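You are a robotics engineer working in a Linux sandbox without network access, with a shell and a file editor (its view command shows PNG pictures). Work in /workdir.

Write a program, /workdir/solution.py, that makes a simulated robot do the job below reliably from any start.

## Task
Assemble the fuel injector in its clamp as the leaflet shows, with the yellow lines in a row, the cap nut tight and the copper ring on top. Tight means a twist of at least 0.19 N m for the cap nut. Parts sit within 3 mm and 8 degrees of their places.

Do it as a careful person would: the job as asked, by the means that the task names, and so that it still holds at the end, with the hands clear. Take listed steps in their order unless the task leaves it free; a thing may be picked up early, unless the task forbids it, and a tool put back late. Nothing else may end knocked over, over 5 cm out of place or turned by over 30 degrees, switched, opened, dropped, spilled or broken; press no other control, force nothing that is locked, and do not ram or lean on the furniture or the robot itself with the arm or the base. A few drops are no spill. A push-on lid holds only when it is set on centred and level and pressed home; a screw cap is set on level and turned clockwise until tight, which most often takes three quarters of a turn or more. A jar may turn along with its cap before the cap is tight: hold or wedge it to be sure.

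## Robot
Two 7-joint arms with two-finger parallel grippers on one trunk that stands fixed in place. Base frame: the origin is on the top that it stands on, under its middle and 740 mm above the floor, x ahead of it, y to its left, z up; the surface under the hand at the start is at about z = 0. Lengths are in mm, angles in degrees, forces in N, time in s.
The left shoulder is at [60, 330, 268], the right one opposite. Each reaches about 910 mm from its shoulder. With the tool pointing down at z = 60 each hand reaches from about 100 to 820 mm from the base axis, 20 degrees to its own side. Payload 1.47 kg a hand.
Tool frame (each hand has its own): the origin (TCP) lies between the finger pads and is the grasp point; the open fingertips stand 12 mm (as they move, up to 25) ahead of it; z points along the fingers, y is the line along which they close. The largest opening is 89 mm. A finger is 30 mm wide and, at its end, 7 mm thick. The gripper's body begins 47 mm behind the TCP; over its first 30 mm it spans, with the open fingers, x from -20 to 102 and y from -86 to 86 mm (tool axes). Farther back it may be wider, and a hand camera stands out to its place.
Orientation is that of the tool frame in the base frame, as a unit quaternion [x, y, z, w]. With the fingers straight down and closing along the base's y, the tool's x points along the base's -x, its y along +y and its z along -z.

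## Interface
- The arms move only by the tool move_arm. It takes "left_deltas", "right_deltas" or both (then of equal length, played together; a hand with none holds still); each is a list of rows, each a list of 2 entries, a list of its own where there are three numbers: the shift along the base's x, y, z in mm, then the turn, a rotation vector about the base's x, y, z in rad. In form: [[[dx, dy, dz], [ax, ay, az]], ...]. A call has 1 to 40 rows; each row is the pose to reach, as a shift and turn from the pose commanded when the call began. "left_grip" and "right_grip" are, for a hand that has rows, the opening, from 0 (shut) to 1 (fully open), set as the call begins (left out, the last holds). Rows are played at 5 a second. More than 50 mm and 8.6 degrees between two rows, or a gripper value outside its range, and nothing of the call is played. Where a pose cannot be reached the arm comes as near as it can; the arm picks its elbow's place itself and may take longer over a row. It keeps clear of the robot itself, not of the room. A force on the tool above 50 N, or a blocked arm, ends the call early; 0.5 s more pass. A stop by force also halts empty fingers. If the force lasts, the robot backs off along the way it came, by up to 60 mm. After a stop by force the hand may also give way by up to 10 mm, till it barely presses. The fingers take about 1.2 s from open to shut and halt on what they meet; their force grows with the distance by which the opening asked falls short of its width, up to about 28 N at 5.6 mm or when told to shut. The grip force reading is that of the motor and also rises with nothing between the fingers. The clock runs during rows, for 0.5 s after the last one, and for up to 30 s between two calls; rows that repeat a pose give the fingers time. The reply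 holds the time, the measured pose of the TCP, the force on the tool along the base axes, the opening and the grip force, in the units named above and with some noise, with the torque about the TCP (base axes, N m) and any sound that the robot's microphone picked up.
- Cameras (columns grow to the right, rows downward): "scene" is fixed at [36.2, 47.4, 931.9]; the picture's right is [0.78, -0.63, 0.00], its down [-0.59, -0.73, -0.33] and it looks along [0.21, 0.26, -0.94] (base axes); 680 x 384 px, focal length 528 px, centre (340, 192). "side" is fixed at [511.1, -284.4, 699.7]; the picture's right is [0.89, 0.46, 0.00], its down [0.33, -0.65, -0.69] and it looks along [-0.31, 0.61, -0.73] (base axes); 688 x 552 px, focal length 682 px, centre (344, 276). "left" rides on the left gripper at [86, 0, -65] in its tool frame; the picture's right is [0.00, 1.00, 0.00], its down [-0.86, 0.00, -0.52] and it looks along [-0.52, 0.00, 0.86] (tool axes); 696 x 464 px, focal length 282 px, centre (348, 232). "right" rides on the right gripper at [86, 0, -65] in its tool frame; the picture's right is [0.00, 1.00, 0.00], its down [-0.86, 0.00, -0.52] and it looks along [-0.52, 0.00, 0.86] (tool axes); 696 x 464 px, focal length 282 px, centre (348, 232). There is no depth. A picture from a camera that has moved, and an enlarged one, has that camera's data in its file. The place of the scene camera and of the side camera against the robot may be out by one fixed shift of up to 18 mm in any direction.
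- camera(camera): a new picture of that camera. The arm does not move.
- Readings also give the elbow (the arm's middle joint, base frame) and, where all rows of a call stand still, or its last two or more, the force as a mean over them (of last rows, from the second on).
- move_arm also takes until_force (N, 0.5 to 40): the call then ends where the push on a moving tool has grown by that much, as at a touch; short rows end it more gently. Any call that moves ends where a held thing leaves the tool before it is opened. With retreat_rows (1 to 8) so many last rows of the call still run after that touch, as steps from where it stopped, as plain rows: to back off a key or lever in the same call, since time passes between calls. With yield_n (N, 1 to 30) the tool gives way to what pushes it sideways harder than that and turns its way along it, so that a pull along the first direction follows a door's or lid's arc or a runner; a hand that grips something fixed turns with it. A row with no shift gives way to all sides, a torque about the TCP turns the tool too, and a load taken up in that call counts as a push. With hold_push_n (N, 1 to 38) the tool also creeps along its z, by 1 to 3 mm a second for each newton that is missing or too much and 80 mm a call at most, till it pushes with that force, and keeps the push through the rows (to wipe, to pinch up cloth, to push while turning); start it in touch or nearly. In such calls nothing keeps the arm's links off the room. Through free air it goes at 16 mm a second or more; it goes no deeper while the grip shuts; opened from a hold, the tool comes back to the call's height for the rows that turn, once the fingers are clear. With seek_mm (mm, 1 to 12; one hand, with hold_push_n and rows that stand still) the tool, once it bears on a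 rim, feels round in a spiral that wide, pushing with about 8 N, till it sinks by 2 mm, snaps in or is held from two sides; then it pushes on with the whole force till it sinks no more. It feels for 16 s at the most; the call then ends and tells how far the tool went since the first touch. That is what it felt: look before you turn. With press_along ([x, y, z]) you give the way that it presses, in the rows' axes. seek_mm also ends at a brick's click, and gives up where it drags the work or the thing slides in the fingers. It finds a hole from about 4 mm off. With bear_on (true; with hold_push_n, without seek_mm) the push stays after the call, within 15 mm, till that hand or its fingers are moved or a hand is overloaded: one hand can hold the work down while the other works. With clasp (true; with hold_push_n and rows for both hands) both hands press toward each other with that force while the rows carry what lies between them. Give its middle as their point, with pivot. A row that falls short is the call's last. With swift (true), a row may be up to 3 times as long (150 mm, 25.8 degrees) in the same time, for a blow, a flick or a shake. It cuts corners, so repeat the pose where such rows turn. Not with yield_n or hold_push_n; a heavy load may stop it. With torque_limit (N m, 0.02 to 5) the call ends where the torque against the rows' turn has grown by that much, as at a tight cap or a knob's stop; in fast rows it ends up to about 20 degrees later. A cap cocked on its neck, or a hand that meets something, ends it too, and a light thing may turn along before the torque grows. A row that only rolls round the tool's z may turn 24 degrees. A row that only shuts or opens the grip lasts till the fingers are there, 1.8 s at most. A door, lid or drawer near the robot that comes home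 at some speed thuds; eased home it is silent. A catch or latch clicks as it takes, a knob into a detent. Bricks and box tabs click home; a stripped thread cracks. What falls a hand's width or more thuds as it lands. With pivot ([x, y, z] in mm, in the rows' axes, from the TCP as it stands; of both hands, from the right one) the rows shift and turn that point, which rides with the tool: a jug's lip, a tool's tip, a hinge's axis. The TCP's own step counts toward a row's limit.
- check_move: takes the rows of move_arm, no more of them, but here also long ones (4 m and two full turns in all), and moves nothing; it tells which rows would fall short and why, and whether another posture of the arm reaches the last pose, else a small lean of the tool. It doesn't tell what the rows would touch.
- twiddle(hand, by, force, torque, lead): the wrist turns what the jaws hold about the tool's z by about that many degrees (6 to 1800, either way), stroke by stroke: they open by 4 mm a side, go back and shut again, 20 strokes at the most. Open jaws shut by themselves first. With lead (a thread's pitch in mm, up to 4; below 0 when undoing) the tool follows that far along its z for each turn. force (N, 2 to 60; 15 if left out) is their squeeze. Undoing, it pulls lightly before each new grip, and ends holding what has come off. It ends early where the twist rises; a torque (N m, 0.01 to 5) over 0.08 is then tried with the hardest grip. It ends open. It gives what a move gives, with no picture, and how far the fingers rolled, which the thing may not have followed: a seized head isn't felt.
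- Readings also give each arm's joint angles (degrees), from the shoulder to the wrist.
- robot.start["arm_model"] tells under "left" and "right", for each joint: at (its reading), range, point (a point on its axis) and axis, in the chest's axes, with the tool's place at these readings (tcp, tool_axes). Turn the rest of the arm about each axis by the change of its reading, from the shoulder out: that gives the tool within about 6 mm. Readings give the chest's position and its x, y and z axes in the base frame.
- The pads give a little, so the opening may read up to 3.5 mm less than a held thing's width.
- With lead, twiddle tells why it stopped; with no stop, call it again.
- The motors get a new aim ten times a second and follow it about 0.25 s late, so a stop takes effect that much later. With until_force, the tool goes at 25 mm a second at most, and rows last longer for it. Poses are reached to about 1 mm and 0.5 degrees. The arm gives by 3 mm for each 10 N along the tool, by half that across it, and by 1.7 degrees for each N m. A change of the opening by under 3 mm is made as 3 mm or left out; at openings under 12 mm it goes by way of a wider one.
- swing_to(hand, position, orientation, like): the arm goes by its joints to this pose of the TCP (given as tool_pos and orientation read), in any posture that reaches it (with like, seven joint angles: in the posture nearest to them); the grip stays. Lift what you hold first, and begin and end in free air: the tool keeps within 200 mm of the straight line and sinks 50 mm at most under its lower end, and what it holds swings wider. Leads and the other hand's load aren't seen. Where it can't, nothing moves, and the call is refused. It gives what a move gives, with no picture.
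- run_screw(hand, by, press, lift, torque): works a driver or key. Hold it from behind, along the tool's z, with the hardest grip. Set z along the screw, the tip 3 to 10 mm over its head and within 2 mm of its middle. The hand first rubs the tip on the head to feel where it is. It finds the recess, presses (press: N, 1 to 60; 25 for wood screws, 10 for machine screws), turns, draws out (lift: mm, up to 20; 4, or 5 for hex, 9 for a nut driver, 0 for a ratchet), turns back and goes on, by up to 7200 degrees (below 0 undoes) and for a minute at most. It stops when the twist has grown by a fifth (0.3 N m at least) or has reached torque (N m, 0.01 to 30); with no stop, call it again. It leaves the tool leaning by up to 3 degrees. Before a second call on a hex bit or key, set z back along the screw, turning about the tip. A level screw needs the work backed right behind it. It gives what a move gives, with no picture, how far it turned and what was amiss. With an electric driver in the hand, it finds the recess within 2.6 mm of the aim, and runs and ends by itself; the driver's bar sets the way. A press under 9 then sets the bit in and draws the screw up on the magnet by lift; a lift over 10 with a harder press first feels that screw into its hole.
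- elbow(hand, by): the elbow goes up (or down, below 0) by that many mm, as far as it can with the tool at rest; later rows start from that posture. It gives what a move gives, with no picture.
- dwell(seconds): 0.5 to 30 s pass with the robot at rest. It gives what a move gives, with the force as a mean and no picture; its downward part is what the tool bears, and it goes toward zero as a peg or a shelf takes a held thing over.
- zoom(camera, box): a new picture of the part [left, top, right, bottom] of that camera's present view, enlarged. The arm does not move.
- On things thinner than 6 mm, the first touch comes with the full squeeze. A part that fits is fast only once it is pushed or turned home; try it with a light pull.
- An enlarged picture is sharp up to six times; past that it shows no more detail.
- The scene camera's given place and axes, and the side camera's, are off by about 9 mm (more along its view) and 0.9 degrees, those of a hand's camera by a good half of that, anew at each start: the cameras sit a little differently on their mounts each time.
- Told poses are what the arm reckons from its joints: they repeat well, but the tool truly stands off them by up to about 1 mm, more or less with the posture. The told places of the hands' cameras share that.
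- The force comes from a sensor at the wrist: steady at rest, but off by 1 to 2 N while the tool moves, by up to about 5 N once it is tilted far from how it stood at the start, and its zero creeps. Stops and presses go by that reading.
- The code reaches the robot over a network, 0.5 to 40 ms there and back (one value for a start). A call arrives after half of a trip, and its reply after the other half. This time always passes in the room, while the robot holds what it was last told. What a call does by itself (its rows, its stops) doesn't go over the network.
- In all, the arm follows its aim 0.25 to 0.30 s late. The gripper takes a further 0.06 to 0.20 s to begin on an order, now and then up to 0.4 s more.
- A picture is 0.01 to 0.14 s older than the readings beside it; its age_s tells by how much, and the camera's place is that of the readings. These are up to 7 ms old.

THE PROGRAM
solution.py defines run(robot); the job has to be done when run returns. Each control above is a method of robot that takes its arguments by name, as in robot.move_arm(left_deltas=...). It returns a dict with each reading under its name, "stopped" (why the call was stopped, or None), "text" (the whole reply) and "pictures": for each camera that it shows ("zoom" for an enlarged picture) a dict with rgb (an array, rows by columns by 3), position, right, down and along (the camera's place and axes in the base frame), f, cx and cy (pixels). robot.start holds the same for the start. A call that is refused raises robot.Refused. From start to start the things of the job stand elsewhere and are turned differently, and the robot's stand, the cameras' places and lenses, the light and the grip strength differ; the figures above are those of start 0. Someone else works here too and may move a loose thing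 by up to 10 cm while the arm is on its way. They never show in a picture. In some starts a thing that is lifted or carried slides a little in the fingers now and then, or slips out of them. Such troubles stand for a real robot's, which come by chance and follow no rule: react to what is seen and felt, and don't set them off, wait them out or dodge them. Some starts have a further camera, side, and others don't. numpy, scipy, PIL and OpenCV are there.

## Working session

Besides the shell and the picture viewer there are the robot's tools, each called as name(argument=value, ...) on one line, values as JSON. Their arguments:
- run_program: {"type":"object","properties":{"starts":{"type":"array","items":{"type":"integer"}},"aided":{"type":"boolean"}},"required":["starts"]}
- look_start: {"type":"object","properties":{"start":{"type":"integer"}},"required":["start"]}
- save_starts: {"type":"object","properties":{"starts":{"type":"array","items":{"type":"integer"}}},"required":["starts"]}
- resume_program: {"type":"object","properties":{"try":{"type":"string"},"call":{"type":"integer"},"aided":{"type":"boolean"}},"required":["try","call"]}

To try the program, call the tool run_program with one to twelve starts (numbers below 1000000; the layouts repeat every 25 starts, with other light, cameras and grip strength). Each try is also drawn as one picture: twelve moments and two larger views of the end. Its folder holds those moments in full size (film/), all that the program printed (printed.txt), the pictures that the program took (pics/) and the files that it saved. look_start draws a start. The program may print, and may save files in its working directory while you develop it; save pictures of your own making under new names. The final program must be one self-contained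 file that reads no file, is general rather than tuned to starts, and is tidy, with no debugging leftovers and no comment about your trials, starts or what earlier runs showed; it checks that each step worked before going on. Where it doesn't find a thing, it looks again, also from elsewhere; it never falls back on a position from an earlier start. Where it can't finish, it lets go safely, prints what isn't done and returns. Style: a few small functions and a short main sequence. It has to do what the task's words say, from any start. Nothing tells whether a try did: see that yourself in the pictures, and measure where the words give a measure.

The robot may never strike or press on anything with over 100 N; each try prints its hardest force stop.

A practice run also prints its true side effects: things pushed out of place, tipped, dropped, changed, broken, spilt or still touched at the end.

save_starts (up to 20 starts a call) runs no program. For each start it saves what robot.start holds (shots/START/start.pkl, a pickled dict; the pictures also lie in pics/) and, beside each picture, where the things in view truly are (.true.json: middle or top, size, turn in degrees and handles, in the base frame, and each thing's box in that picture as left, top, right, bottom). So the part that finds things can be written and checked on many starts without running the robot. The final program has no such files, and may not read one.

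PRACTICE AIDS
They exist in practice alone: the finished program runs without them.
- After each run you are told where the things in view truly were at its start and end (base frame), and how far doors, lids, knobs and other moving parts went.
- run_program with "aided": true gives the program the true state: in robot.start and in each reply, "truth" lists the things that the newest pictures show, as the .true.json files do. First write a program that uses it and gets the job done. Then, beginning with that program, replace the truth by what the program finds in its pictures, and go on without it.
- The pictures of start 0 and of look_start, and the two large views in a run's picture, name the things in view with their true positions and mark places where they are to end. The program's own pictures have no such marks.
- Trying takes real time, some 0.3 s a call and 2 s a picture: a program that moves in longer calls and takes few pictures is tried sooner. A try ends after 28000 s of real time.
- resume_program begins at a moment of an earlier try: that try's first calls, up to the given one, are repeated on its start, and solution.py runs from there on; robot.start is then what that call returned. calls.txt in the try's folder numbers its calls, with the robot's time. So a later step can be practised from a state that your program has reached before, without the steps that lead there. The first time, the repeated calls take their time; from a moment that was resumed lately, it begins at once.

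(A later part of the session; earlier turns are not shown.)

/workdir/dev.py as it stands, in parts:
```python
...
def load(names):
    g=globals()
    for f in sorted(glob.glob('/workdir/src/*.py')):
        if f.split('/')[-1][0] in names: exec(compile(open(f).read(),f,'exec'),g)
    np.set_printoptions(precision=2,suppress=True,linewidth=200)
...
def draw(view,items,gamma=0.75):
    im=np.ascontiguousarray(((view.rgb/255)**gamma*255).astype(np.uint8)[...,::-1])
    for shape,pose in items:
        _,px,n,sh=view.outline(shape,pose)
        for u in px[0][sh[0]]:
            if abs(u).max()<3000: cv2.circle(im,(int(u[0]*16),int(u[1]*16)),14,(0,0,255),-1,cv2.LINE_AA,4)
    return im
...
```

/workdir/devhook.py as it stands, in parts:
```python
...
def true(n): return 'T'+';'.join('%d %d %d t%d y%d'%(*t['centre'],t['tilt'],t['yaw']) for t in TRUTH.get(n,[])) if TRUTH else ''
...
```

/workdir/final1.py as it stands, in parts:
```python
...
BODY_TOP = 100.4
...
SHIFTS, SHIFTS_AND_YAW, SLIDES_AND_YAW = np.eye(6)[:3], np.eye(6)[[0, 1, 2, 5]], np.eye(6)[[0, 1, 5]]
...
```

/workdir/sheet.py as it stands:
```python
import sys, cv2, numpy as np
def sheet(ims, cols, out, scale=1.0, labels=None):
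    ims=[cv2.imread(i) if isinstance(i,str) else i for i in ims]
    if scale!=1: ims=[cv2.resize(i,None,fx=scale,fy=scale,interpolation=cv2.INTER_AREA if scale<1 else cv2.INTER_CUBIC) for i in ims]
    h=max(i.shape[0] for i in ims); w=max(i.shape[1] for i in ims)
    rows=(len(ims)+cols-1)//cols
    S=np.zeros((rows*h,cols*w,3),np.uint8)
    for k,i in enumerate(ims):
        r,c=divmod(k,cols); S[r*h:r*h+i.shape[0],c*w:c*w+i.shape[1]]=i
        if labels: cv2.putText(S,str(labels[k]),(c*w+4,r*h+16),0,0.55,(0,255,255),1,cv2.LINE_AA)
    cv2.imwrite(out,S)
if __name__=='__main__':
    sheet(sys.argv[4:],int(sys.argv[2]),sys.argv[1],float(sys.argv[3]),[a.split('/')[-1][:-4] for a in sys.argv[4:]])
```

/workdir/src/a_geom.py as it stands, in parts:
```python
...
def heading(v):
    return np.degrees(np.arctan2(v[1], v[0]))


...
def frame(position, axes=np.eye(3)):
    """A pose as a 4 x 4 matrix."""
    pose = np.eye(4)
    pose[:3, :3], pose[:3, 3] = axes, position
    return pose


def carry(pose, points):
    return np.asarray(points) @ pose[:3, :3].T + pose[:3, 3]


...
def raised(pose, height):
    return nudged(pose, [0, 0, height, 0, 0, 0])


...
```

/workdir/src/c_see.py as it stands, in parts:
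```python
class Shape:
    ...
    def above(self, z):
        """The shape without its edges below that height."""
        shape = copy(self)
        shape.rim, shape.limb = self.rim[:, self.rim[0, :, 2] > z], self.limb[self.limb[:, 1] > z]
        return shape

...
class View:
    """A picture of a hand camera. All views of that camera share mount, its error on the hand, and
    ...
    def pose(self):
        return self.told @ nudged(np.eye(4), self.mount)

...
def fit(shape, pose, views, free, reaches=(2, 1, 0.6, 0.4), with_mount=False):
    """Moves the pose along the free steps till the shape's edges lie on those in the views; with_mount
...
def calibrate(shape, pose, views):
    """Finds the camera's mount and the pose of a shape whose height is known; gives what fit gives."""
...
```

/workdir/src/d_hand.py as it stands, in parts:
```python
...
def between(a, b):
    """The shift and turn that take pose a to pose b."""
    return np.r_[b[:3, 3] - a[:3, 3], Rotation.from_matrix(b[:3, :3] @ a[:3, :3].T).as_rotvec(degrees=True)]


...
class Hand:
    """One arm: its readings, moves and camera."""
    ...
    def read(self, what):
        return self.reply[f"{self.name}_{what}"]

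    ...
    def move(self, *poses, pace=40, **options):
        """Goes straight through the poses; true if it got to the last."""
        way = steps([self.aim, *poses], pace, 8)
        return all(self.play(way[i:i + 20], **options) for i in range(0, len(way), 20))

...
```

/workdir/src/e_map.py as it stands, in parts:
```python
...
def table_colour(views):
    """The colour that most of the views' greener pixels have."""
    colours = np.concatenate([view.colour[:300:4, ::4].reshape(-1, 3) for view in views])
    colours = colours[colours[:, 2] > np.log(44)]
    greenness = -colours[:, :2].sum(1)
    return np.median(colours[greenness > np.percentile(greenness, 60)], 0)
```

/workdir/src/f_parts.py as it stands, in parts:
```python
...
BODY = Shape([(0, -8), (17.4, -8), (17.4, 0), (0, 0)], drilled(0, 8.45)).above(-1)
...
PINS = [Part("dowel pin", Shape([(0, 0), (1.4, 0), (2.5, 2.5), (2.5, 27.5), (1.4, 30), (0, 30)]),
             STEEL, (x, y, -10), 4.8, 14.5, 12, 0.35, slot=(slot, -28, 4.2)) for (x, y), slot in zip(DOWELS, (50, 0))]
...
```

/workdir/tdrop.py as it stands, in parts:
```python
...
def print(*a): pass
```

View /workdir/v/a.png

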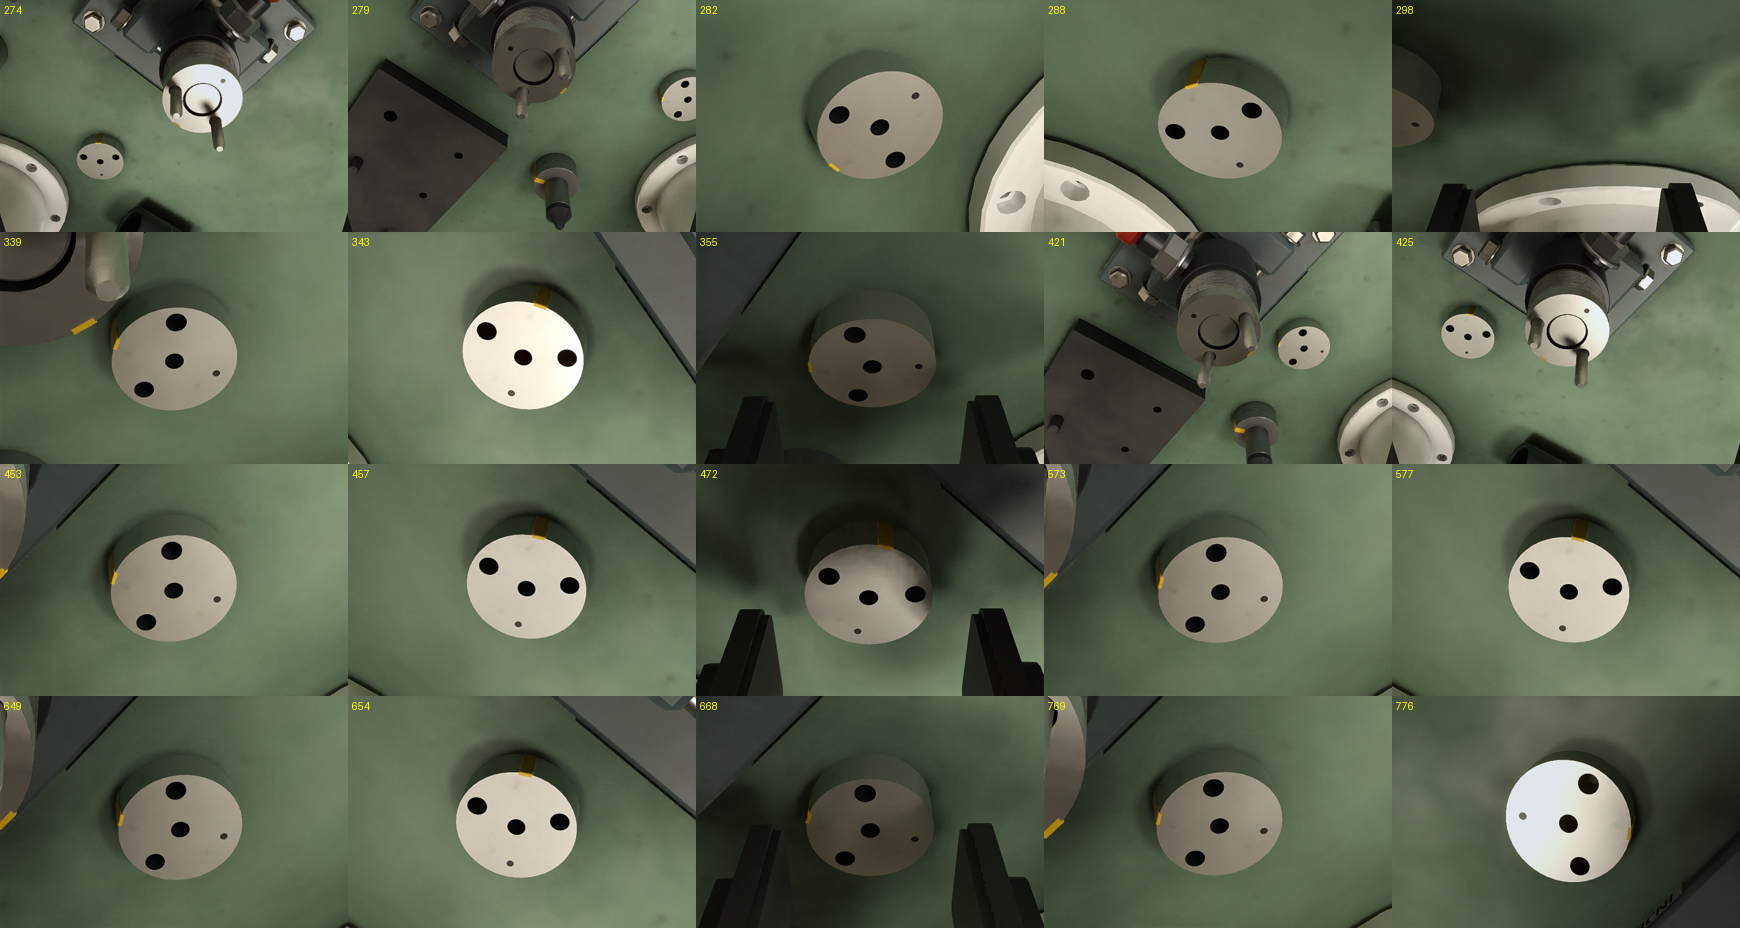

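```bash
cd /workdir && sed -n 245,262p runs/046_start1024/calls.txt | tr '\n' ';'; cat src/c_see.py; cat > solution.py <<'E'
def run(robot):
    r = robot.camera(camera="left")
    for t in r["truth"]:
        if t["name"] in ("dowel pin", "stop disc", "thrust piece") or "body" in t["name"] or "clamp" in t["name"]:
            print({k: v for k, v in t.items() if k not in ("box", "boxes")})
E
```

```text
245 300.7 s swing_to;246 301.5 s move_arm;247 301.5 s zoom;248 303.2 s swing_to;249 304.3 s move_arm;250 304.4 s zoom;251 305.8 s move_arm;252 307.7 s swing_to;253 309.6 s swing_to;254 310.4 s swing_to;255 311.4 s move_arm;256 311.4 s zoom;257 313.3 s move_arm;258 315.1 s check_move;259 315.2 s check_move;260 315.2 s check_move;261 315.3 s check_move;262 319.3 s move_arm;class Shape:
    """A turned part: its profile of (radius, height) corners, from the foot round the outside to the
    top. Circles (x, y, z, radius, facing) and the corners of a flat outline add further edges."""

    def __init__(self, profile, circles=(), corners=()):
        self.profile = np.array(profile, float)
        self.radius, self.height = self.profile.max(0)
        sides = np.diff(self.profile, axis=0)
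        normals = unit(sides[:, ::-1] * [1, -1])
        rims = []
        for (r, z), before, after in zip(self.profile[1:-1], normals, normals[1:]):
            if before[0] * after[1] - before[1] * after[0] > 0.3:
                rims.append(self.circle(0, 0, z, r, before, after))
        rims += [self.circle(*circle, circle[-1]) for circle in circles]
        for a, b in zip(corners, np.roll(corners, 1, 0)):
            rims.append(np.broadcast_arrays(np.linspace(a, b, 20)[1:-1], unit(b - a), EZ, EZ))
        self.rim = np.concatenate(rims, axis=1)
        self.limb = np.array([(*(start + side * t), side[0] / side[1])
                              for start, side in zip(self.profile, sides) if side[1] > max(2, 2 * abs(side[0]))
                              for t in np.linspace(0.15, 0.85, int(np.clip(side[1] / 1.5, 3, 14)))]).reshape(-1, 3)
        box = lattice(*[(-self.radius, self.radius, 1.3)] * 2, (0, self.height, 1.3))
        self.solid, self.middle = box[self.depth(box) >= 0], self.height / 2 * EZ
        self.flip = frame(2 * self.middle, turn(EX, 180))
        self.reversible = np.allclose(self.profile[:, 0], self.profile[::-1, 0])
        self.core = np.array([turn(EZ, 137 * i) @ [0.6 * self.depth(z * EZ), 0, z]
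                              for i, z in enumerate(np.linspace(0.2, 0.8, 16) * self.height)])

    @staticmethod
    def circle(x, y, z, r, *faces):
        a = np.linspace(0, 2 * np.pi, int(12 + 1.5 * r), endpoint=False)
        out = np.stack([np.cos(a), np.sin(a), 0 * a], 1)
        return np.array([[x, y, z] + r * out, np.cross(EZ, out), *(nr * out + nz * EZ for nr, nz in faces)])

    def above(self, z):
        """The shape without its edges below that height."""
        shape = copy(self)
        shape.rim, shape.limb = self.rim[:, self.rim[0, :, 2] > z], self.limb[self.limb[:, 1] > z]
        return shape

    def bottom(self, pose):
        """The height of its lowest point at that pose."""
        return pose[2, 3] + (self.profile @ [-np.hypot(*pose[2, :2]), pose[2, 2]]).min()

    def tilted(self, tilt):
        """The pose in which it rests with its middle over the origin and its axis so far from upright."""
        pose = frame(0, turn(EY, tilt)) @ frame(-self.middle)
        return raised(pose, -self.bottom(pose))

    def edges(self, eye):
        """Points on the edges seen from each eye (part axes), their directions and whether they show."""
        points, along, face_a, face_b = self.rim
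        sight = eye[:, None] - points
        shows = np.maximum((sight * face_a).sum(-1), (sight * face_b).sum(-1)) > 0
        points, along = (np.broadcast_to(a, sight.shape) for a in (points, along))
        r, z, slope = self.limb.T[..., None]
        level = eye[:, None] * [1, 1, 0]
        sine = r / np.maximum(np.linalg.norm(level, axis=-1, keepdims=True), 1e-6)
        for side in (1, -1):
            out = unit(level) * sine + side * np.cross(EZ, unit(level)) * np.sqrt(np.clip(1 - sine ** 2, 0, 1))
            points = np.concatenate([points, r * out + z * EZ], 1)
            along = np.concatenate([along, EZ + slope * out], 1)
            shows = np.concatenate([shows, sine[..., 0] < 0.7], 1)
        return points, along, shows

    def depth(self, points):
        """How far the points lie within the part's side."""
        return np.interp(points[..., 2] * 0.999, *self.profile.T[::-1], 0, 0) - np.linalg.norm(points[..., :2], axis=-1)

    def hides(self, points, eye):
        """Which of the points the part itself hides from the eye."""
        return (self.depth(points[:, None] + unit(eye - points)[:, None] * np.arange(1, 50, 1.5)[:, None]) > 0.3).any(1)


class View:
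    """A picture of a hand camera. All views of that camera share mount, its error on the hand, and
    table, the colour in which it sees the table."""

    def __init__(self, picture, mount, table):
        self.rgb = picture["rgb"]  #DEV
        self.told = frame(picture["position"], np.array([picture[k] for k in ("right", "down", "along")]).T)
        self.lens = np.array([[picture["f"], 0, picture["cx"]], [0, picture["f"], picture["cy"]], [0, 0, 1]])
        self.mount, self.table = mount, table
        self.tone = cv2.GaussianBlur(np.sqrt(np.float32(picture["rgb"]) + 4), (0, 0), 0.8)
        gx, gy = (cv2.Sobel(self.tone, -1, *d) / 8 for d in ((1, 0), (0, 1)))
        doubled = np.dstack([(gx * gx - gy * gy).sum(-1), 2 * (gx * gy).sum(-1)])
        strength = np.linalg.norm(doubled, axis=-1, keepdims=True)
        self.grain = doubled / (strength + 4 * np.median(strength) + 0.02)
        red, green, blue = np.moveaxis(2 * np.log(self.tone), -1, 0)
        self.colour = np.dstack([red - green, blue - green, green])

    @property
    def pose(self):
        return self.told @ nudged(np.eye(4), self.mount)

    def matrix(self, pose=np.eye(4)):
        return self.lens @ (np.linalg.inv(self.pose) @ pose)[:3]

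    def project(self, points, pose=np.eye(4)):
        m = self.matrix(pose)
        q = points @ m[:, :3].T + m[:, 3]
        return q[..., :2] / np.maximum(q[..., 2:], 1) - 0.5

    def scale(self, point):
        """Pixels per mm at that point."""
        return self.lens[0, 0] / max(1.0, (point - self.pose[:3, 3]) @ self.pose[:3, 2])

    def tinted(self, tint):
        """The pixels whose colour differs from the table's by about that tint."""
        return np.float32(np.linalg.norm(self.colour[..., :2] - self.table[:2] - tint, axis=-1) < 0.15)

    @cached_property
    def bare(self):
        return self.tinted(0) * (self.colour[..., 2] > self.table[2] - 0.8)

    def news(self, earlier):
        """The pixels that show something which an earlier view from the same place does not."""
        now, then, near = self.tone * np.median(earlier.tone / self.tone), earlier.tone, np.ones((3, 3))
        contrast, before = (cv2.morphologyEx(tone, cv2.MORPH_GRADIENT, near).max(-1) for tone in (now, then))
        changed = np.abs(now - then).max(-1) > 0.45 + 0.8 * cv2.dilate(before, near)
        return np.float32(changed & (cv2.GaussianBlur(contrast - before, (0, 0), 5) > 0))

    @lru_cache(maxsize=16)
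    def spread(self, sigma):
        near, wide = (cv2.GaussianBlur(self.grain, (0, 0), s) for s in (sigma, 2 * sigma + 3))
        return (near - 0.8 * wide) * np.float32(np.hypot(1, sigma / 1.8))

    def blurred(self, sigma):
        """The directions of the edges, spread over about sigma pixels; even texture cancels out."""
        return self.spread(round(2 * float(np.clip(sigma, 0.5, 12))) / 2)

    def outline(self, shape, pose, shifts=np.zeros((1, 3))):
        """The shape's edges at the pose, moved by each of the shifts: points, pixels, normals, weights."""
        shifts = shifts @ pose[:3, :3]
        eye = carry(np.linalg.inv(pose), self.pose[:3, 3])
        points, along, shows = shape.edges(eye - shifts)
        points = points + shifts[:, None]
        pixels = self.project(points, pose)
        step = self.project(points + along, pose) - pixels
        return points, pixels, unit(step)[..., ::-1] * [1, -1], shows


def sample(image, pixels):
    """The image's values at the pixels (rows x columns x 2), zero outside it."""
    return cv2.remap(image, np.ascontiguousarray(pixels, np.float32), None, cv2.INTER_LINEAR)


def agreement(grain, normals):
    """Near 1 where the grain is that of a clear edge with this normal, near -1 across it."""
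    nx, ny = np.moveaxis(normals, -1, 0)
    return grain[..., 0] * (nx * nx - ny * ny) + grain[..., 1] * 2 * nx * ny


def likeness(shape, pose, shifts, views, blur):
    """For each shift of the pose: how well the edges in the best views follow the shape, less how much
    bare table shows through it."""
    scores, gaps = [], []
    for view in views:
        _, pixels, normals, shows = view.outline(shape, pose, shifts)
        distance = max(100, view.pose[2, 3] - pose[2, 3] - shifts[0, 2])
        grain = sample(view.blurred(blur * view.lens[0, 0] / distance), pixels)
        scores.append((agreement(grain, normals) * shows).sum(1) / np.maximum(shows.sum(1), 1))
        gaps.append(sample(view.bare, view.project(carry(pose, shape.core) + shifts[:, None])).mean(1))
    return np.sort(scores, axis=0)[-3:].mean(0) - 0.3 * (shape.radius > 5) * np.sort(gaps, axis=0)[-3:].mean(0)


def search(shape, poses, shifts, views, blur, count=1):
    """The best few (score, pose) among the poses moved by each of the shifts, well apart from each other."""
    scores = np.array([np.concatenate([likeness(shape, pose, shifts[i:i + 2000], views, blur)
                                       for i in range(0, len(shifts), 2000)] + [[]]) for pose in poses])
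    found = []
    while len(found) < count and (scores > -1).any():
        i, j = np.unravel_index(scores.argmax(), scores.shape)
        found.append((scores[i, j], frame(shifts[j]) @ poses[i]))
        scores[:, np.linalg.norm(shifts - shifts[j], axis=1) < 15] = -1
    return found


def distinct(found, shape):
    """The poses of these (score, pose), the best first, without those that are at the place of a better one."""
    poses = []
    for _, pose in sorted(found, key=lambda item: -item[0]):
        if all(np.linalg.norm(carry(pose - other, shape.middle)) > 6 for other in poses):
            poses.append(pose)
    return poses


def settle(shape, pose, views, span, yaws=(0,)):
    """The best pose within span mm of the given one, on its level, turned by one of the yaws."""
    poses = [nudged(pose, [0, 0, 0, 0, 0, yaw]) for yaw in yaws]
    return search(shape, poses, square(span, span / 8), views, span / 14)[0][1]


def match_edges(view, shape, pose, reach):
    """Pairs the shape's edge points with the picture's edges within reach (mm) of them."""
    points, pixels, normals, shows = (a[0] for a in view.outline(shape, pose))
    shows = shows & ~shape.hides(points, carry(np.linalg.inv(pose), view.pose[:3, 3]))
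    shows &= (pixels > 2).all(1) & (pixels < np.array(view.tone.shape[1::-1]) - 3).all(1)
    scale = view.scale(pose[:3, 3])
    span = max(2.5, reach * scale)
    offsets = np.arange(-np.ceil(span) - 2, np.ceil(span) + 2.1, 0.5)
    line = sample(view.tone, pixels[:, None] + offsets[:, None] * normals[:, None])
    slope = np.linalg.norm(ndimage.gaussian_filter1d(line, 1.5, axis=1, order=1), axis=-1) * 2
    peak = (slope[:, 1:-1] >= slope[:, :-2]) & (slope[:, 1:-1] >= slope[:, 2:])
    best = (peak * np.sqrt(slope[:, 1:-1]) * np.exp(-(offsets[1:-1] / span) ** 2)).argmax(1) + 1
    a, b, c = (slope[np.arange(len(best)), best + i] for i in (-1, 0, 1))
    offset = offsets[best] + 0.25 * (a - c) / np.minimum(a - 2 * b + c, -1e-6)
    pixels = pixels + offset[:, None] * normals
    weight = np.clip(3 * agreement(sample(view.blurred(1.5), pixels[None])[0], normals) - 0.2, 0, 1)
    return points[shows], pixels[shows], normals[shows] / scale, (weight * (np.abs(offset) < span + 1))[shows]


def softened(errors, scale):
    """Errors far beyond the scale count for little."""
    return np.sign(errors) * scale * np.sqrt(np.log1p((errors / scale) ** 2))


def fit(shape, pose, views, free, reaches=(2, 1, 0.6, 0.4), with_mount=False):
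    """Moves the pose along the free steps till the shape's edges lie on those in the views; with_mount
    also moves the camera's mount. Gives the pose and the share of the edges that was found."""
    free, mount = np.array(free, float), views[0].mount
    for reach in reaches:
        pairs = [match_edges(view, shape, pose, reach) for view in views]
        weights = np.concatenate([p[3] for p in pairs])
        if weights.sum() < 6:
            return pose, 0.0

        def misses(x):
            if with_mount:
                mount[:] = x[len(free):]
            moved = nudged(pose, x[:len(free)] @ free)
            return np.concatenate([((view.project(points, moved) - pixels) * normals).sum(1)
                                   for view, (points, pixels, normals, _) in zip(views, pairs)])

        start = np.r_[np.zeros(len(free)), mount if with_mount else []]
        trust = np.r_[np.full(len(free), 0.01), MOUNT_TRUST][:len(start)]
        x = least_squares(lambda x: np.r_[softened(misses(x) * weights, reach / 4), trust * x], start, max_nfev=12).x
        errors, pose = misses(x), nudged(pose, x[:len(free)] @ free)
    return pose, float(np.mean(weights * (np.abs(errors) < 0.7 * reaches[-1])))


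def calibrate(shape, pose, views):
    """Finds the camera's mount and the pose of a shape whose height is known; gives what fit gives."""
    mount, position = views[0].mount, pose[:3, 3]
    poses, shifts = [frame(position, turn(EZ, yaw)) for yaw in range(0, 360, 15)], square(36, 1.8)
    middles = [view.project(search(shape, poses, shifts, [view], 1)[0][1][:3, 3]) for view in views]

    def misses(x):
        mount[:] = x[2:]
        errors = [(view.project(position + [*x[:2], 0]) - middle) / view.scale(position)
                  for view, middle in zip(views, middles)]
        return np.r_[softened(np.ravel(errors), 3) * 3, MOUNT_TRUST * mount]

    x = least_squares(misses, np.zeros(8)).x
    pose = settle(shape, frame(position + [*x[:2], 0]), views, 3, range(0, 360, 6))
    return fit(shape, pose, views, SLIDES_AND_YAW, with_mount=True)
```

resume_program(try="046_start1024", call=247, aided=true)

```text
start 1024: the program ran to its end; ended at 302 s after 1 calls; force stops 0; side effects: none; picture: runs/047_start1024/film.png
truly, at the start (base frame, mm): spacer sleeve middle [414.0, 276.0, 7.0], turned -1.0 degrees; spring middle [343.0, 432.0, 16.0], turned 37.0 degrees; thrust piece middle [389.0, 442.0, 10.0], turned -45.0 degrees; dowel pin middle [218.0, 501.0, 19.0], turned -78.0 degrees; dowel pin middle [228.0, 452.0, 19.0], turned -78.0 degrees; stop disc middle [160.0, 301.0, 6.0], turned 139.0 degrees; nozzle needle middle [208.0, 550.0, 31.0], turned -78.0 degrees; nozzle middle [161.0, 414.0, 30.0], turned 118.0 degrees; copper ring middle [372.0, 184.0, 18.0], turned -72.0 degrees; cap nut middle [136.0, 212.0, 22.0], turned 9.0 degrees; valve bonnet middle [360.0, -65.0, 23.0], turned -82.0 degrees; corroded disc middle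 [475.0, -89.0, 37.0], turned -82.0 degrees; ring peg middle [372.0, 184.0, 11.0], turned -72.0 degrees; new disc middle [370.0, -200.0, 37.0], turned -82.0 degrees; injector leaflet middle [530.0, 384.0, 133.0], turned -81.0 degrees
truly, at the end (base frame, mm): spacer sleeve middle [283.0, 338.0, 51.0], turned 37.0 degrees; spring middle [282.0, 338.0, 73.0], turned 32.0 degrees; thrust piece middle [282.0, 338.0, 90.0], turned 5.0 degrees; dowel pin middle [277.0, 349.0, 105.0], turned -115.0 degrees; dowel pin middle [280.0, 325.0, 105.0], turned -98.0 degrees; stop disc middle [160.0, 301.0, 6.0], turned 139.0 degrees; nozzle needle middle [208.0, 550.0, 31.0], turned -78.0 degrees; nozzle middle [161.0, 414.0, 30.0], turned 118.0 degrees; copper ring middle [372.0, 184.0, 18.0], turned -72.0 degrees; cap nut middle [136.0, 212.0, 22.0], turned 9.0 degrees; parts holder middle [246.0, 506.0, 14.0], turned -78.0 degrees; ring peg middle [372.0, 184.0, 11.0], turned -72.0 degrees; injector leaflet middle [530.0, 384.0, 133.0], turned -81.0 degrees; new disc middle [370.0, -200.0, 37.0], turned -82.0 degrees; scrap tray middle [434.0, -575.0, 15.0], turned -82.0 degrees
{'name': 'thrust piece', 'centre': [282.0, 338.0, 90.0], 'size': [16.0, 16.0, 19.0], 'yaw': 5.0, 'tilt': 0, 'foot_top_z': [80.0, 99.0]}
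{'name': 'dowel pin', 'centre': [277.0, 349.0, 105.0], 'size': [5.0, 5.0, 30.0], 'yaw': -115.0, 'tilt': 1, 'foot_top_z': [90.0, 120.0]}
{'name': 'dowel pin', 'centre': [280.0, 325.0, 105.0], 'size': [5.0, 5.0, 30.0], 'yaw': -98.0, 'tilt': 0, 'foot_top_z': [90.0, 120.0]}
{'name': 'stop disc', 'centre': [160.0, 301.0, 6.0], 'size': [35.0, 35.0, 12.0], 'yaw': 139.0, 'tilt': 0, 'foot_top_z': [0.0, 12.0]}
```

```bash
cd /workdir && cat dev.py | head -70; cat runs/046_start1024/pics/274_zoom.json
```

```text
import glob, pickle, json, sys, time
def load(names):
    g=globals()
    for f in sorted(glob.glob('/workdir/src/*.py')):
        if f.split('/')[-1][0] in names: exec(compile(open(f).read(),f,'exec'),g)
    np.set_printoptions(precision=2,suppress=True,linewidth=200)
from sheet import sheet
def truth(s):
    T={}
    for c in ('scene','left','right','side'):
        try: L=json.load(open(f'/workdir/shots/{s%25}/pics/000_{c}.true.json'))['things']
        except FileNotFoundError: continue
        for t in L: T[(t['name'],tuple(t['centre']))]=t
    return list(T.values())
def draw(view,items,gamma=0.75):
    im=np.ascontiguousarray(((view.rgb/255)**gamma*255).astype(np.uint8)[...,::-1])
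    for shape,pose in items:
        _,px,n,sh=view.outline(shape,pose)
        for u in px[0][sh[0]]:
            if abs(u).max()<3000: cv2.circle(im,(int(u[0]*16),int(u[1]*16)),14,(0,0,255),-1,cv2.LINE_AA,4)
    return im
def kept(path,mount=None):
    d=pickle.load(open(path,'rb')); m=d['mount'].copy() if mount is None else mount
    for v in d['views']: v['rgb']=cv2.imdecode(v['jpg'],1)
    tb=d['table'] if 'table' in d else TABLE
    d['views']=[View(v,m,tb) for v in d['views']]
    if 'survey' in path: tb[:]=table_colour(d['views'])
    return d
import numpy; TABLE=numpy.zeros(3); SC={}
def say(*a): pass
def keep(*a,**k): pass
def true(n): pass
def datasets(pat='runs/02[456]_*'):
    for d in sorted(glob.glob(pat),key=lambda d:int(d.split('start')[1])):
        s=int(d.split('start')[1]); m=pickle.load(open(sorted(glob.glob(d+'/k*body.pkl'))[-1],'rb'))['mount']
        L=open(d+'/log.txt').read().split('body [')[1].replace(']',' ').split(); B=frame([float(x) for x in L[:3]],turn(EZ,float(L[3])))
        yield s,d,m,B
def true_pose(t):
    h={'spacer sleeve':13,'spring':31,'cap nut':60}.get(t['name'],t['size'][2])
    A=turn(EZ,t['yaw']-90)@(turn(EY,90) if t['tilt']>45 else np.eye(3))
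    return frame(np.array(t['centre'])-A[:,2]*h/2,A)
{"position": [331.3, 415.2, 254.8], "right": [0.7645, -0.6447, 0.0012], "down": [-0.553, -0.6547, 0.5153], "along": [-0.3314, -0.3946, -0.857], "f": 833.0, "cx": 353.9, "cy": 192.2, "age_s": 0.086}
```

```bash
cd /workdir && cat > solution.py <<'E'
def run(robot):
    s = robot.start
    print({k: v for k, v in s.items() if k.startswith("left") or k == "stopped"})
    r = robot.camera(camera="left")
    robot.zoom(camera="left", box=[232, 200, 464, 355])
    for t in r["truth"]:
        if t["name"] in ("dowel pin", "stop disc", "thrust piece") or "body" in t["name"] or "clamp" in t["name"]:
            print({k: v for k, v in t.items() if k not in ("box", "boxes")})
E
sed -n 317,380p runs/046_start1024/calls.txt | tr '\n' ';'
```

```text
317 414.8 s zoom;318 417.0 s move_arm;319 418.4 s move_arm;320 419.6 s move_arm;321 421.3 s move_arm;322 423.2 s swing_to;323 427.9 s move_arm;324 429.5 s swing_to;325 430.3 s move_arm;326 432.2 s move_arm;327 433.8 s move_arm;328 435.0 s move_arm;329 435.7 s move_arm;330 437.7 s move_arm;331 438.8 s move_arm;332 439.6 s move_arm;333 441.5 s move_arm;334 442.6 s move_arm;335 443.4 s move_arm;336 445.4 s move_arm;337 446.6 s move_arm;338 447.3 s move_arm;339 449.3 s move_arm;340 450.5 s move_arm;341 451.2 s move_arm;342 454.3 s move_arm;343 455.5 s move_arm;344 456.2 s move_arm;345 457.6 s move_arm;346 458.8 s move_arm;347 459.5 s move_arm;348 461.1 s move_arm;349 462.2 s move_arm;350 463.0 s move_arm;351 465.2 s move_arm;352 466.4 s move_arm;353 467.1 s move_arm;354 469.2 s move_arm;355 470.4 s move_arm;356 471.6 s move_arm;357 473.5 s swing_to;358 478.1 s move_arm;359 479.9 s swing_to;360 481.1 s move_arm;361 483.1 s move_arm;362 483.8 s move_arm;363 484.6 s move_arm;364 485.3 s move_arm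;365 487.7 s move_arm;366 488.9 s move_arm;367 490.0 s move_arm;368 491.0 s move_arm;369 491.7 s move_arm;370 493.3 s move_arm;371 494.3 s move_arm;372 496.0 s swing_to;373 497.9 s swing_to;374 499.8 s swing_to;375 500.9 s swing_to;376 501.7 s move_arm;377 503.2 s move_arm;378 503.3 s zoom;379 505.4 s swing_to;380 506.8 s swing_to;
```

resume_program(try="046_start1024", call=327, aided=true)

```text
start 1024: the program ran to its end; ended at 435 s after 2 calls; force stops 0; side effects: fi disc is still touched; picture: runs/048_start1024/film.png
truly, at the start (base frame, mm): spacer sleeve middle [414.0, 276.0, 7.0], turned -1.0 degrees; spring middle [343.0, 432.0, 16.0], turned 37.0 degrees; thrust piece middle [389.0, 442.0, 10.0], turned -45.0 degrees; dowel pin middle [218.0, 501.0, 19.0], turned -78.0 degrees; dowel pin middle [228.0, 452.0, 19.0], turned -78.0 degrees; stop disc middle [160.0, 301.0, 6.0], turned 139.0 degrees; nozzle needle middle [208.0, 550.0, 31.0], turned -78.0 degrees; nozzle middle [161.0, 414.0, 30.0], turned 118.0 degrees; copper ring middle [372.0, 184.0, 18.0], turned -72.0 degrees; cap nut middle [136.0, 212.0, 22.0], turned 9.0 degrees; valve bonnet middle [360.0, -65.0, 23.0], turned -82.0 degrees; corroded disc middle [475.0, -89.0, 37.0], turned -82.0 degrees; ring peg middle [372.0, 184.0, 11.0], turned -72.0 degrees; new disc middle [370.0, -200.0, 37.0], turned -82.0 degrees; injector leaflet middle [530.0, 384.0, 133.0], turned -81.0 degrees
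truly, at the end (base frame, mm): thrust piece middle [282.0, 338.0, 90.0], turned 5.0 degrees; dowel pin middle [276.0, 349.0, 105.0], turned -115.0 degrees; dowel pin middle [280.0, 325.0, 105.0], turned -98.0 degrees; stop disc middle [282.0, 337.0, 109.0], turned -82.0 degrees; nozzle needle middle [208.0, 550.0, 31.0], turned -78.0 degrees; nozzle middle [161.0, 414.0, 30.0], turned 118.0 degrees; copper ring middle [372.0, 184.0, 18.0], turned -72.0 degrees; cap nut middle [136.0, 212.0, 22.0], turned 9.0 degrees; ring peg middle [372.0, 184.0, 11.0], turned -72.0 degrees; parts holder middle [246.0, 506.0, 14.0], turned -78.0 degrees; injector leaflet middle [530.0, 384.0, 133.0], turned -81.0 degrees; new disc middle [370.0, -200.0, 37.0], turned -82.0 degrees; scrap tray middle [434.0, -575.0, 15.0], turned -82.0 degrees; valve bonnet middle [360.0, -65.0, 23.0], turned -82.0 degrees
{'stopped': "stopped in row 10 (left hand): the force on the tool changed by as much as was asked; the commanded pose now lies on the row's line, as far along as the tool got", 'left_tool_pos': [283.0, 332.9, 131.8], 'left_orientation': [0.652, 0.754, -0.05, 0.059], 'left_contact_force': [-0.2, 0.8, -0.7], 'left_torque': [-0.03, -0.06, 0.02], 'left_gripper_width': 34.8, 'left_grasp_force': 27.7, 'left_joint angles': [-9.6, -47.9, 1.1, 171.7, 11.7, 56.8, 82.9], 'left_elbow': [-120.0, 297.9, 503.1], "left joints allow a turn about the tool's z of": [320.0, -120.0]}
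{'name': 'thrust piece', 'centre': [282.0, 338.0, 90.0], 'size': [16.0, 16.0, 19.0], 'yaw': 5.0, 'tilt': 0, 'foot_top_z': [80.0, 99.0]}
{'name': 'dowel pin', 'centre': [276.0, 349.0, 105.0], 'size': [5.0, 5.0, 30.0], 'yaw': -115.0, 'tilt': 0, 'foot_top_z': [90.0, 120.0]}
{'name': 'dowel pin', 'centre': [280.0, 325.0, 105.0], 'size': [5.0, 5.0, 30.0], 'yaw': -98.0, 'tilt': 0, 'foot_top_z': [90.0, 120.0]}
{'name': 'stop disc', 'centre': [282.0, 337.0, 109.0], 'size': [35.0, 35.0, 12.0], 'yaw': -82.0, 'tilt': 0, 'foot_top_z': [103.0, 115.0]}
```

```bash
cd /workdir
cat > tprobe.py <<'E'
def run(robot):
    robot=Spy(robot); S=pickle.load(open('/workdir/shots/24/start.pkl','rb')); robot.start.setdefault('arm_model',S['arm_model']); robot.start.setdefault('chest position',S['chest position'])
    h=Hand(robot,'left'); top=h.pose.copy(); say('top',top[:3,3],h.read('contact_force'))
    for dx,dy in [(0,0),(0,0),(.6,0),(-.6,0),(0,.6),(0,-.6),(1.2,0),(-1.2,0),(0,1.2),(0,-1.2),(0,1.8),(.6,.6),(-.6,.6),(0,0)]:
        a=frame([dx,dy,0])@top
        h.move(a); p0=h.pose[:3,3]-top[:3,3]; f0=h.read('contact_force')
        h.move(raised(a,-26),pace=2.5,until_force=5); st=h.reply['stopped']; p=h.pose[:3,3]-top[:3,3]; f=h.read('contact_force')
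        robot.camera(camera='left')
        say((dx,dy),p0,f0,'->',p,f,(st or '')[:18],true('stop disc'),true('dowel pin'))
        h.move(raised(h.aim,top[2,3]-h.aim[2,3]),pace=4)
E
./mk tprobe.py
```

```text
(no output)
```

resume_program(try="046_start1024", call=326, aided=true)

```text
start 1024: the program ran to its end; ended at 500 s after 56 calls; force stops 0; side effects: fi disc is still touched; picture: runs/049_start1024/film.png
truly, at the start (base frame, mm): spacer sleeve middle [414.0, 276.0, 7.0], turned -1.0 degrees; spring middle [343.0, 432.0, 16.0], turned 37.0 degrees; thrust piece middle [389.0, 442.0, 10.0], turned -45.0 degrees; dowel pin middle [218.0, 501.0, 19.0], turned -78.0 degrees; dowel pin middle [228.0, 452.0, 19.0], turned -78.0 degrees; stop disc middle [160.0, 301.0, 6.0], turned 139.0 degrees; nozzle needle middle [208.0, 550.0, 31.0], turned -78.0 degrees; nozzle middle [161.0, 414.0, 30.0], turned 118.0 degrees; copper ring middle [372.0, 184.0, 18.0], turned -72.0 degrees; cap nut middle [136.0, 212.0, 22.0], turned 9.0 degrees; valve bonnet middle [360.0, -65.0, 23.0], turned -82.0 degrees; corroded disc middle [475.0, -89.0, 37.0], turned -82.0 degrees; ring peg middle [372.0, 184.0, 11.0], turned -72.0 degrees; new disc middle [370.0, -200.0, 37.0], turned -82.0 degrees; injector leaflet middle [530.0, 384.0, 133.0], turned -81.0 degrees
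truly, at the end (base frame, mm): thrust piece middle [282.0, 338.0, 90.0], turned 5.0 degrees; dowel pin middle [275.0, 349.0, 105.0], turned -114.0 degrees; dowel pin middle [279.0, 325.0, 105.0], turned -98.0 degrees; stop disc middle [280.0, 337.0, 132.0], turned -82.0 degrees; nozzle needle middle [208.0, 550.0, 31.0], turned -78.0 degrees; nozzle middle [161.0, 414.0, 30.0], turned 118.0 degrees; copper ring middle [372.0, 184.0, 18.0], turned -72.0 degrees; cap nut middle [136.0, 212.0, 22.0], turned 9.0 degrees; ring peg middle [372.0, 184.0, 11.0], turned -72.0 degrees; parts holder middle [246.0, 506.0, 14.0], turned -78.0 degrees; injector leaflet middle [530.0, 384.0, 133.0], turned -81.0 degrees; new disc middle [370.0, -200.0, 37.0], turned -82.0 degrees; scrap tray middle [434.0, -575.0, 15.0], turned -82.0 degrees; valve bonnet middle [360.0, -65.0, 23.0], turned -82.0 degrees
```

```bash
cd /workdir && cat runs/049_start1024/log.txt
```

```text
top [282.3 332.6 154.5] [-0.3, 0.1, -0.7]
(0, 0) [0.1 0.  0.3] [-0.3, 0.2, -0.6] -> [  0.7   0.3 -25.2] [-0.4, 0.9, 0.1]  T282 337 106 t0 y-82 T276 349 105 t1 y-115;280 325 105 t0 y-98
(0, 0) [0.4 0.1 0.1] [-0.6, 0.5, -1.1] -> [  0.6   0.3 -25.2] [-0.8, 0.3, 2.1]  T282 337 106 t0 y-82 T276 349 105 t1 y-115;280 325 105 t1 y-98
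(0.6, 0) [ 0.9 -0.2 -0.1] [-0.5, 0.4, -1.0] -> [  1.1   0.5 -25.2] [-0.5, 0.8, 0.8]  T283 337 106 t0 y-82 T276 349 105 t1 y-115;280 325 105 t1 y-98
(-0.6, 0) [ 0.1  0.1 -0.4] [-0.5, 0.4, -1.5] -> [  0.5   0.2 -25.4] [0.4, 0.7, 0.3] stopped in row 11  T282 337 106 t0 y-82 T276 349 105 t1 y-115;280 325 105 t1 y-98
(0, 0.6) [-0.5 -0.1 -0.2] [-0.2, 0.1, -1.1] -> [  0.1   0.8 -25.1] [3.1, -1.1, 0.2]  T282 337 106 t0 y-82 T276 349 105 t2 y-115;279 325 105 t2 y-98
(0, -0.6) [-0.6 -1.1  0.2] [-0.6, 0.4, -1.1] -> [  0.2  -0.1 -24.4] [2.5, 3.1, 0.1]  T282 337 107 t0 y-82 T276 348 105 t4 y-115;279 325 105 t4 y-98
(1.2, 0) [0.5 0.  0.5] [-0.2, 0.6, -0.9] -> [ 0.1 -0.2 -7.4] [-0.1, -0.1, -1.1] stopped in row 5 ( T282 337 124 t0 y-82 T276 348 105 t4 y-115;279 324 105 t4 y-98
(-1.2, 0) [-0.6 -0.2 -0.3] [-0.4, 0.0, -1.2] -> [ -0.1   0.4 -25. ] [3.3, 2.6, 0.0]  T282 337 106 t0 y-82 T276 348 105 t3 y-115;279 325 105 t3 y-98
(0, 1.2) [0.6 1.7 0.4] [0.0, 0.4, -1.0] -> [ 1.4  1.9 -5. ] [-0.7, 0.4, -0.2] stopped in row 5 ( T283 339 126 t0 y-82 T275 349 105 t4 y-115;279 325 105 t4 y-98
(0, -1.2) [-0.8 -2.1 -0.3] [-0.6, 0.4, -1.1] -> [-0.1 -1.8 -5.1] [-0.4, 0.4, -0.1] stopped in row 5 ( T281 335 126 t0 y-82 T276 349 105 t4 y-115;279 325 105 t4 y-98
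(0, 1.8) [-0.5  1.6 -0.4] [-0.5, 0.1, -1.0] -> [-0.2  1.7 -5.1] [-0.2, 0.5, -0.2] stopped in row 5 ( T281 339 126 t0 y-82 T276 349 105 t4 y-115;279 325 105 t4 y-98
(0.6, 0.6) [ 0.   0.4 -0.3] [-0.1, 0.4, -1.1] -> [ -0.1   0.6 -25.3] [0.1, 0.8, 0.7]  T282 337 106 t0 y-82 T276 349 105 t4 y-115;279 325 105 t3 y-98
(-0.6, 0.6) [-1.4  1.2 -0.6] [-0.3, 0.0, -0.9] -> [ -0.2   0.6 -25.4] [0.9, 0.5, 0.0] stopped in row 11  T282 338 106 t0 y-82 T275 349 105 t4 y-115;279 325 105 t3 y-98
(0, 0) [-0.9  0.1  0.3] [-0.1, 0.3, -1.1] -> [ -0.5   0.5 -19.8] [0.9, 0.7, -2.6] stopped in row 10  T281 337 112 t0 y-82 T276 349 105 t3 y-114;279 325 105 t4 y-98
```

```bash
cd /workdir && cat > e50.py <<'E'
import dev; dev.load('abcdef'); from dev import *
from PIL import Image
d=sys.argv[1]; mount=np.zeros(6); table=np.zeros(3)
def V(n):
    p=glob.glob(f'{d}/pics/{n:03d}_*.json')[0]; j=json.load(open(p)); j['rgb']=np.array(Image.open(p[:-4]+'png').convert('RGB')); return View(j,mount,table)
table[:]=table_colour([V(n) for n in (7,13,17,20,24,27,31)])
B,s=calibrate(BODY,frame([282,338,BODY_TOP]),[V(n) for n in (36,40,45,48,53)]); print(B[:3,3],heading(B[:3,0]),s,mount)
ims=[]
for pair in ((223,227),(274,279),(305,309),(421,425),(540,545),(619,623),(737,741),(856,860)):
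    vs=[V(n) for n in pair]; out=[]; it=[]
    for pin in PINS:
        seat=B@frame(pin.seat); p,s=fit(pin.shape.above(12),seat,vs,np.eye(6)[:5],(1.5,.8,.5,.4))
        out.append((carry(p-seat,[0,0,10]),carry(p-seat,[0,0,30]),round(s,2))); it.append((pin.shape.above(12),p))
    b,s=fit(BODY,B,vs,SLIDES_AND_YAW)
    print(pair,*[x for o in out for x in o],'body',between(B,b)[[0,1,5]],round(s,2))
    if pair[0] in(274,421,856): ims+=[draw(v,it) for v in vs]
cv2.imwrite('v/a.png',np.vstack([np.hstack(ims[i:i+2]) for i in (0,2,4)]))
E
python e50.py runs/046_start1024
```

```text
[282.   337.44 100.4 ] -171.91866503907534 0.9841315759190893 [ 2.11 -2.92 -1.86  0.15 -0.28  0.4 ]
(223, 227) [ 0.23 -0.19 -0.15] [ 0.39 -0.03 -0.15] 0.69 [-1.21  1.91  3.05] [ 2.65 -0.67  2.51] 0.23 body [ 0.29 -0.    0.04] 0.88
(274, 279) [0.4  0.01 0.1 ] [0.38 0.01 0.1 ] 0.65 [ 0.42 -0.25  0.03] [0.8  0.03 0.02] 0.59 body [ 0.15  0.09 -0.02] 0.83
(305, 309) [0.48 0.15 0.37] [0.46 0.08 0.37] 0.66 [ 0.43 -0.1   0.12] [ 0.74 -0.05  0.11] 0.66 body [0.15 0.11 0.03] 0.83
(421, 425) [-0.03  0.26 -0.21] [-1.75  0.29 -0.29] 0.59 [-0.81 -0.55 -2.24] [ 0.09  0.55 -2.29] 0.35 body [ 0.28  0.28 -0.02] 0.84
(540, 545) [ 0.04  0.06 -0.06] [-1.25  0.06 -0.1 ] 0.63 [ 1.37  1.05 -1.09] [-0.07 -1.58 -1.31] 0.35 body [ 0.22  0.14 -0.01] 0.84
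(619, 623) [ 0.11 -0.17  0.  ] [-1.22 -0.17 -0.04] 0.6 [0.91 0.33 2.49] [ 1.91 -0.39  2.45] 0.35 body [ 0.22 -0.06 -0.02] 0.85
(737, 741) [ 0.63 -0.02 -0.21] [ 1.37 -0.38 -0.23] 0.68 [-0.87 -1.11  1.03] [ 1.31 -0.81  0.9 ] 0.33 body [ 0.26  0.04 -0.03] 0.87
(856, 860) [ 0.6  -0.06 -0.13] [ 1.55 -0.03 -0.16] 0.72 [ 0.27 -0.11 -0.08] [ 1.45  0.24 -0.12] 0.63 body [0.17 0.   0.05] 0.87
```

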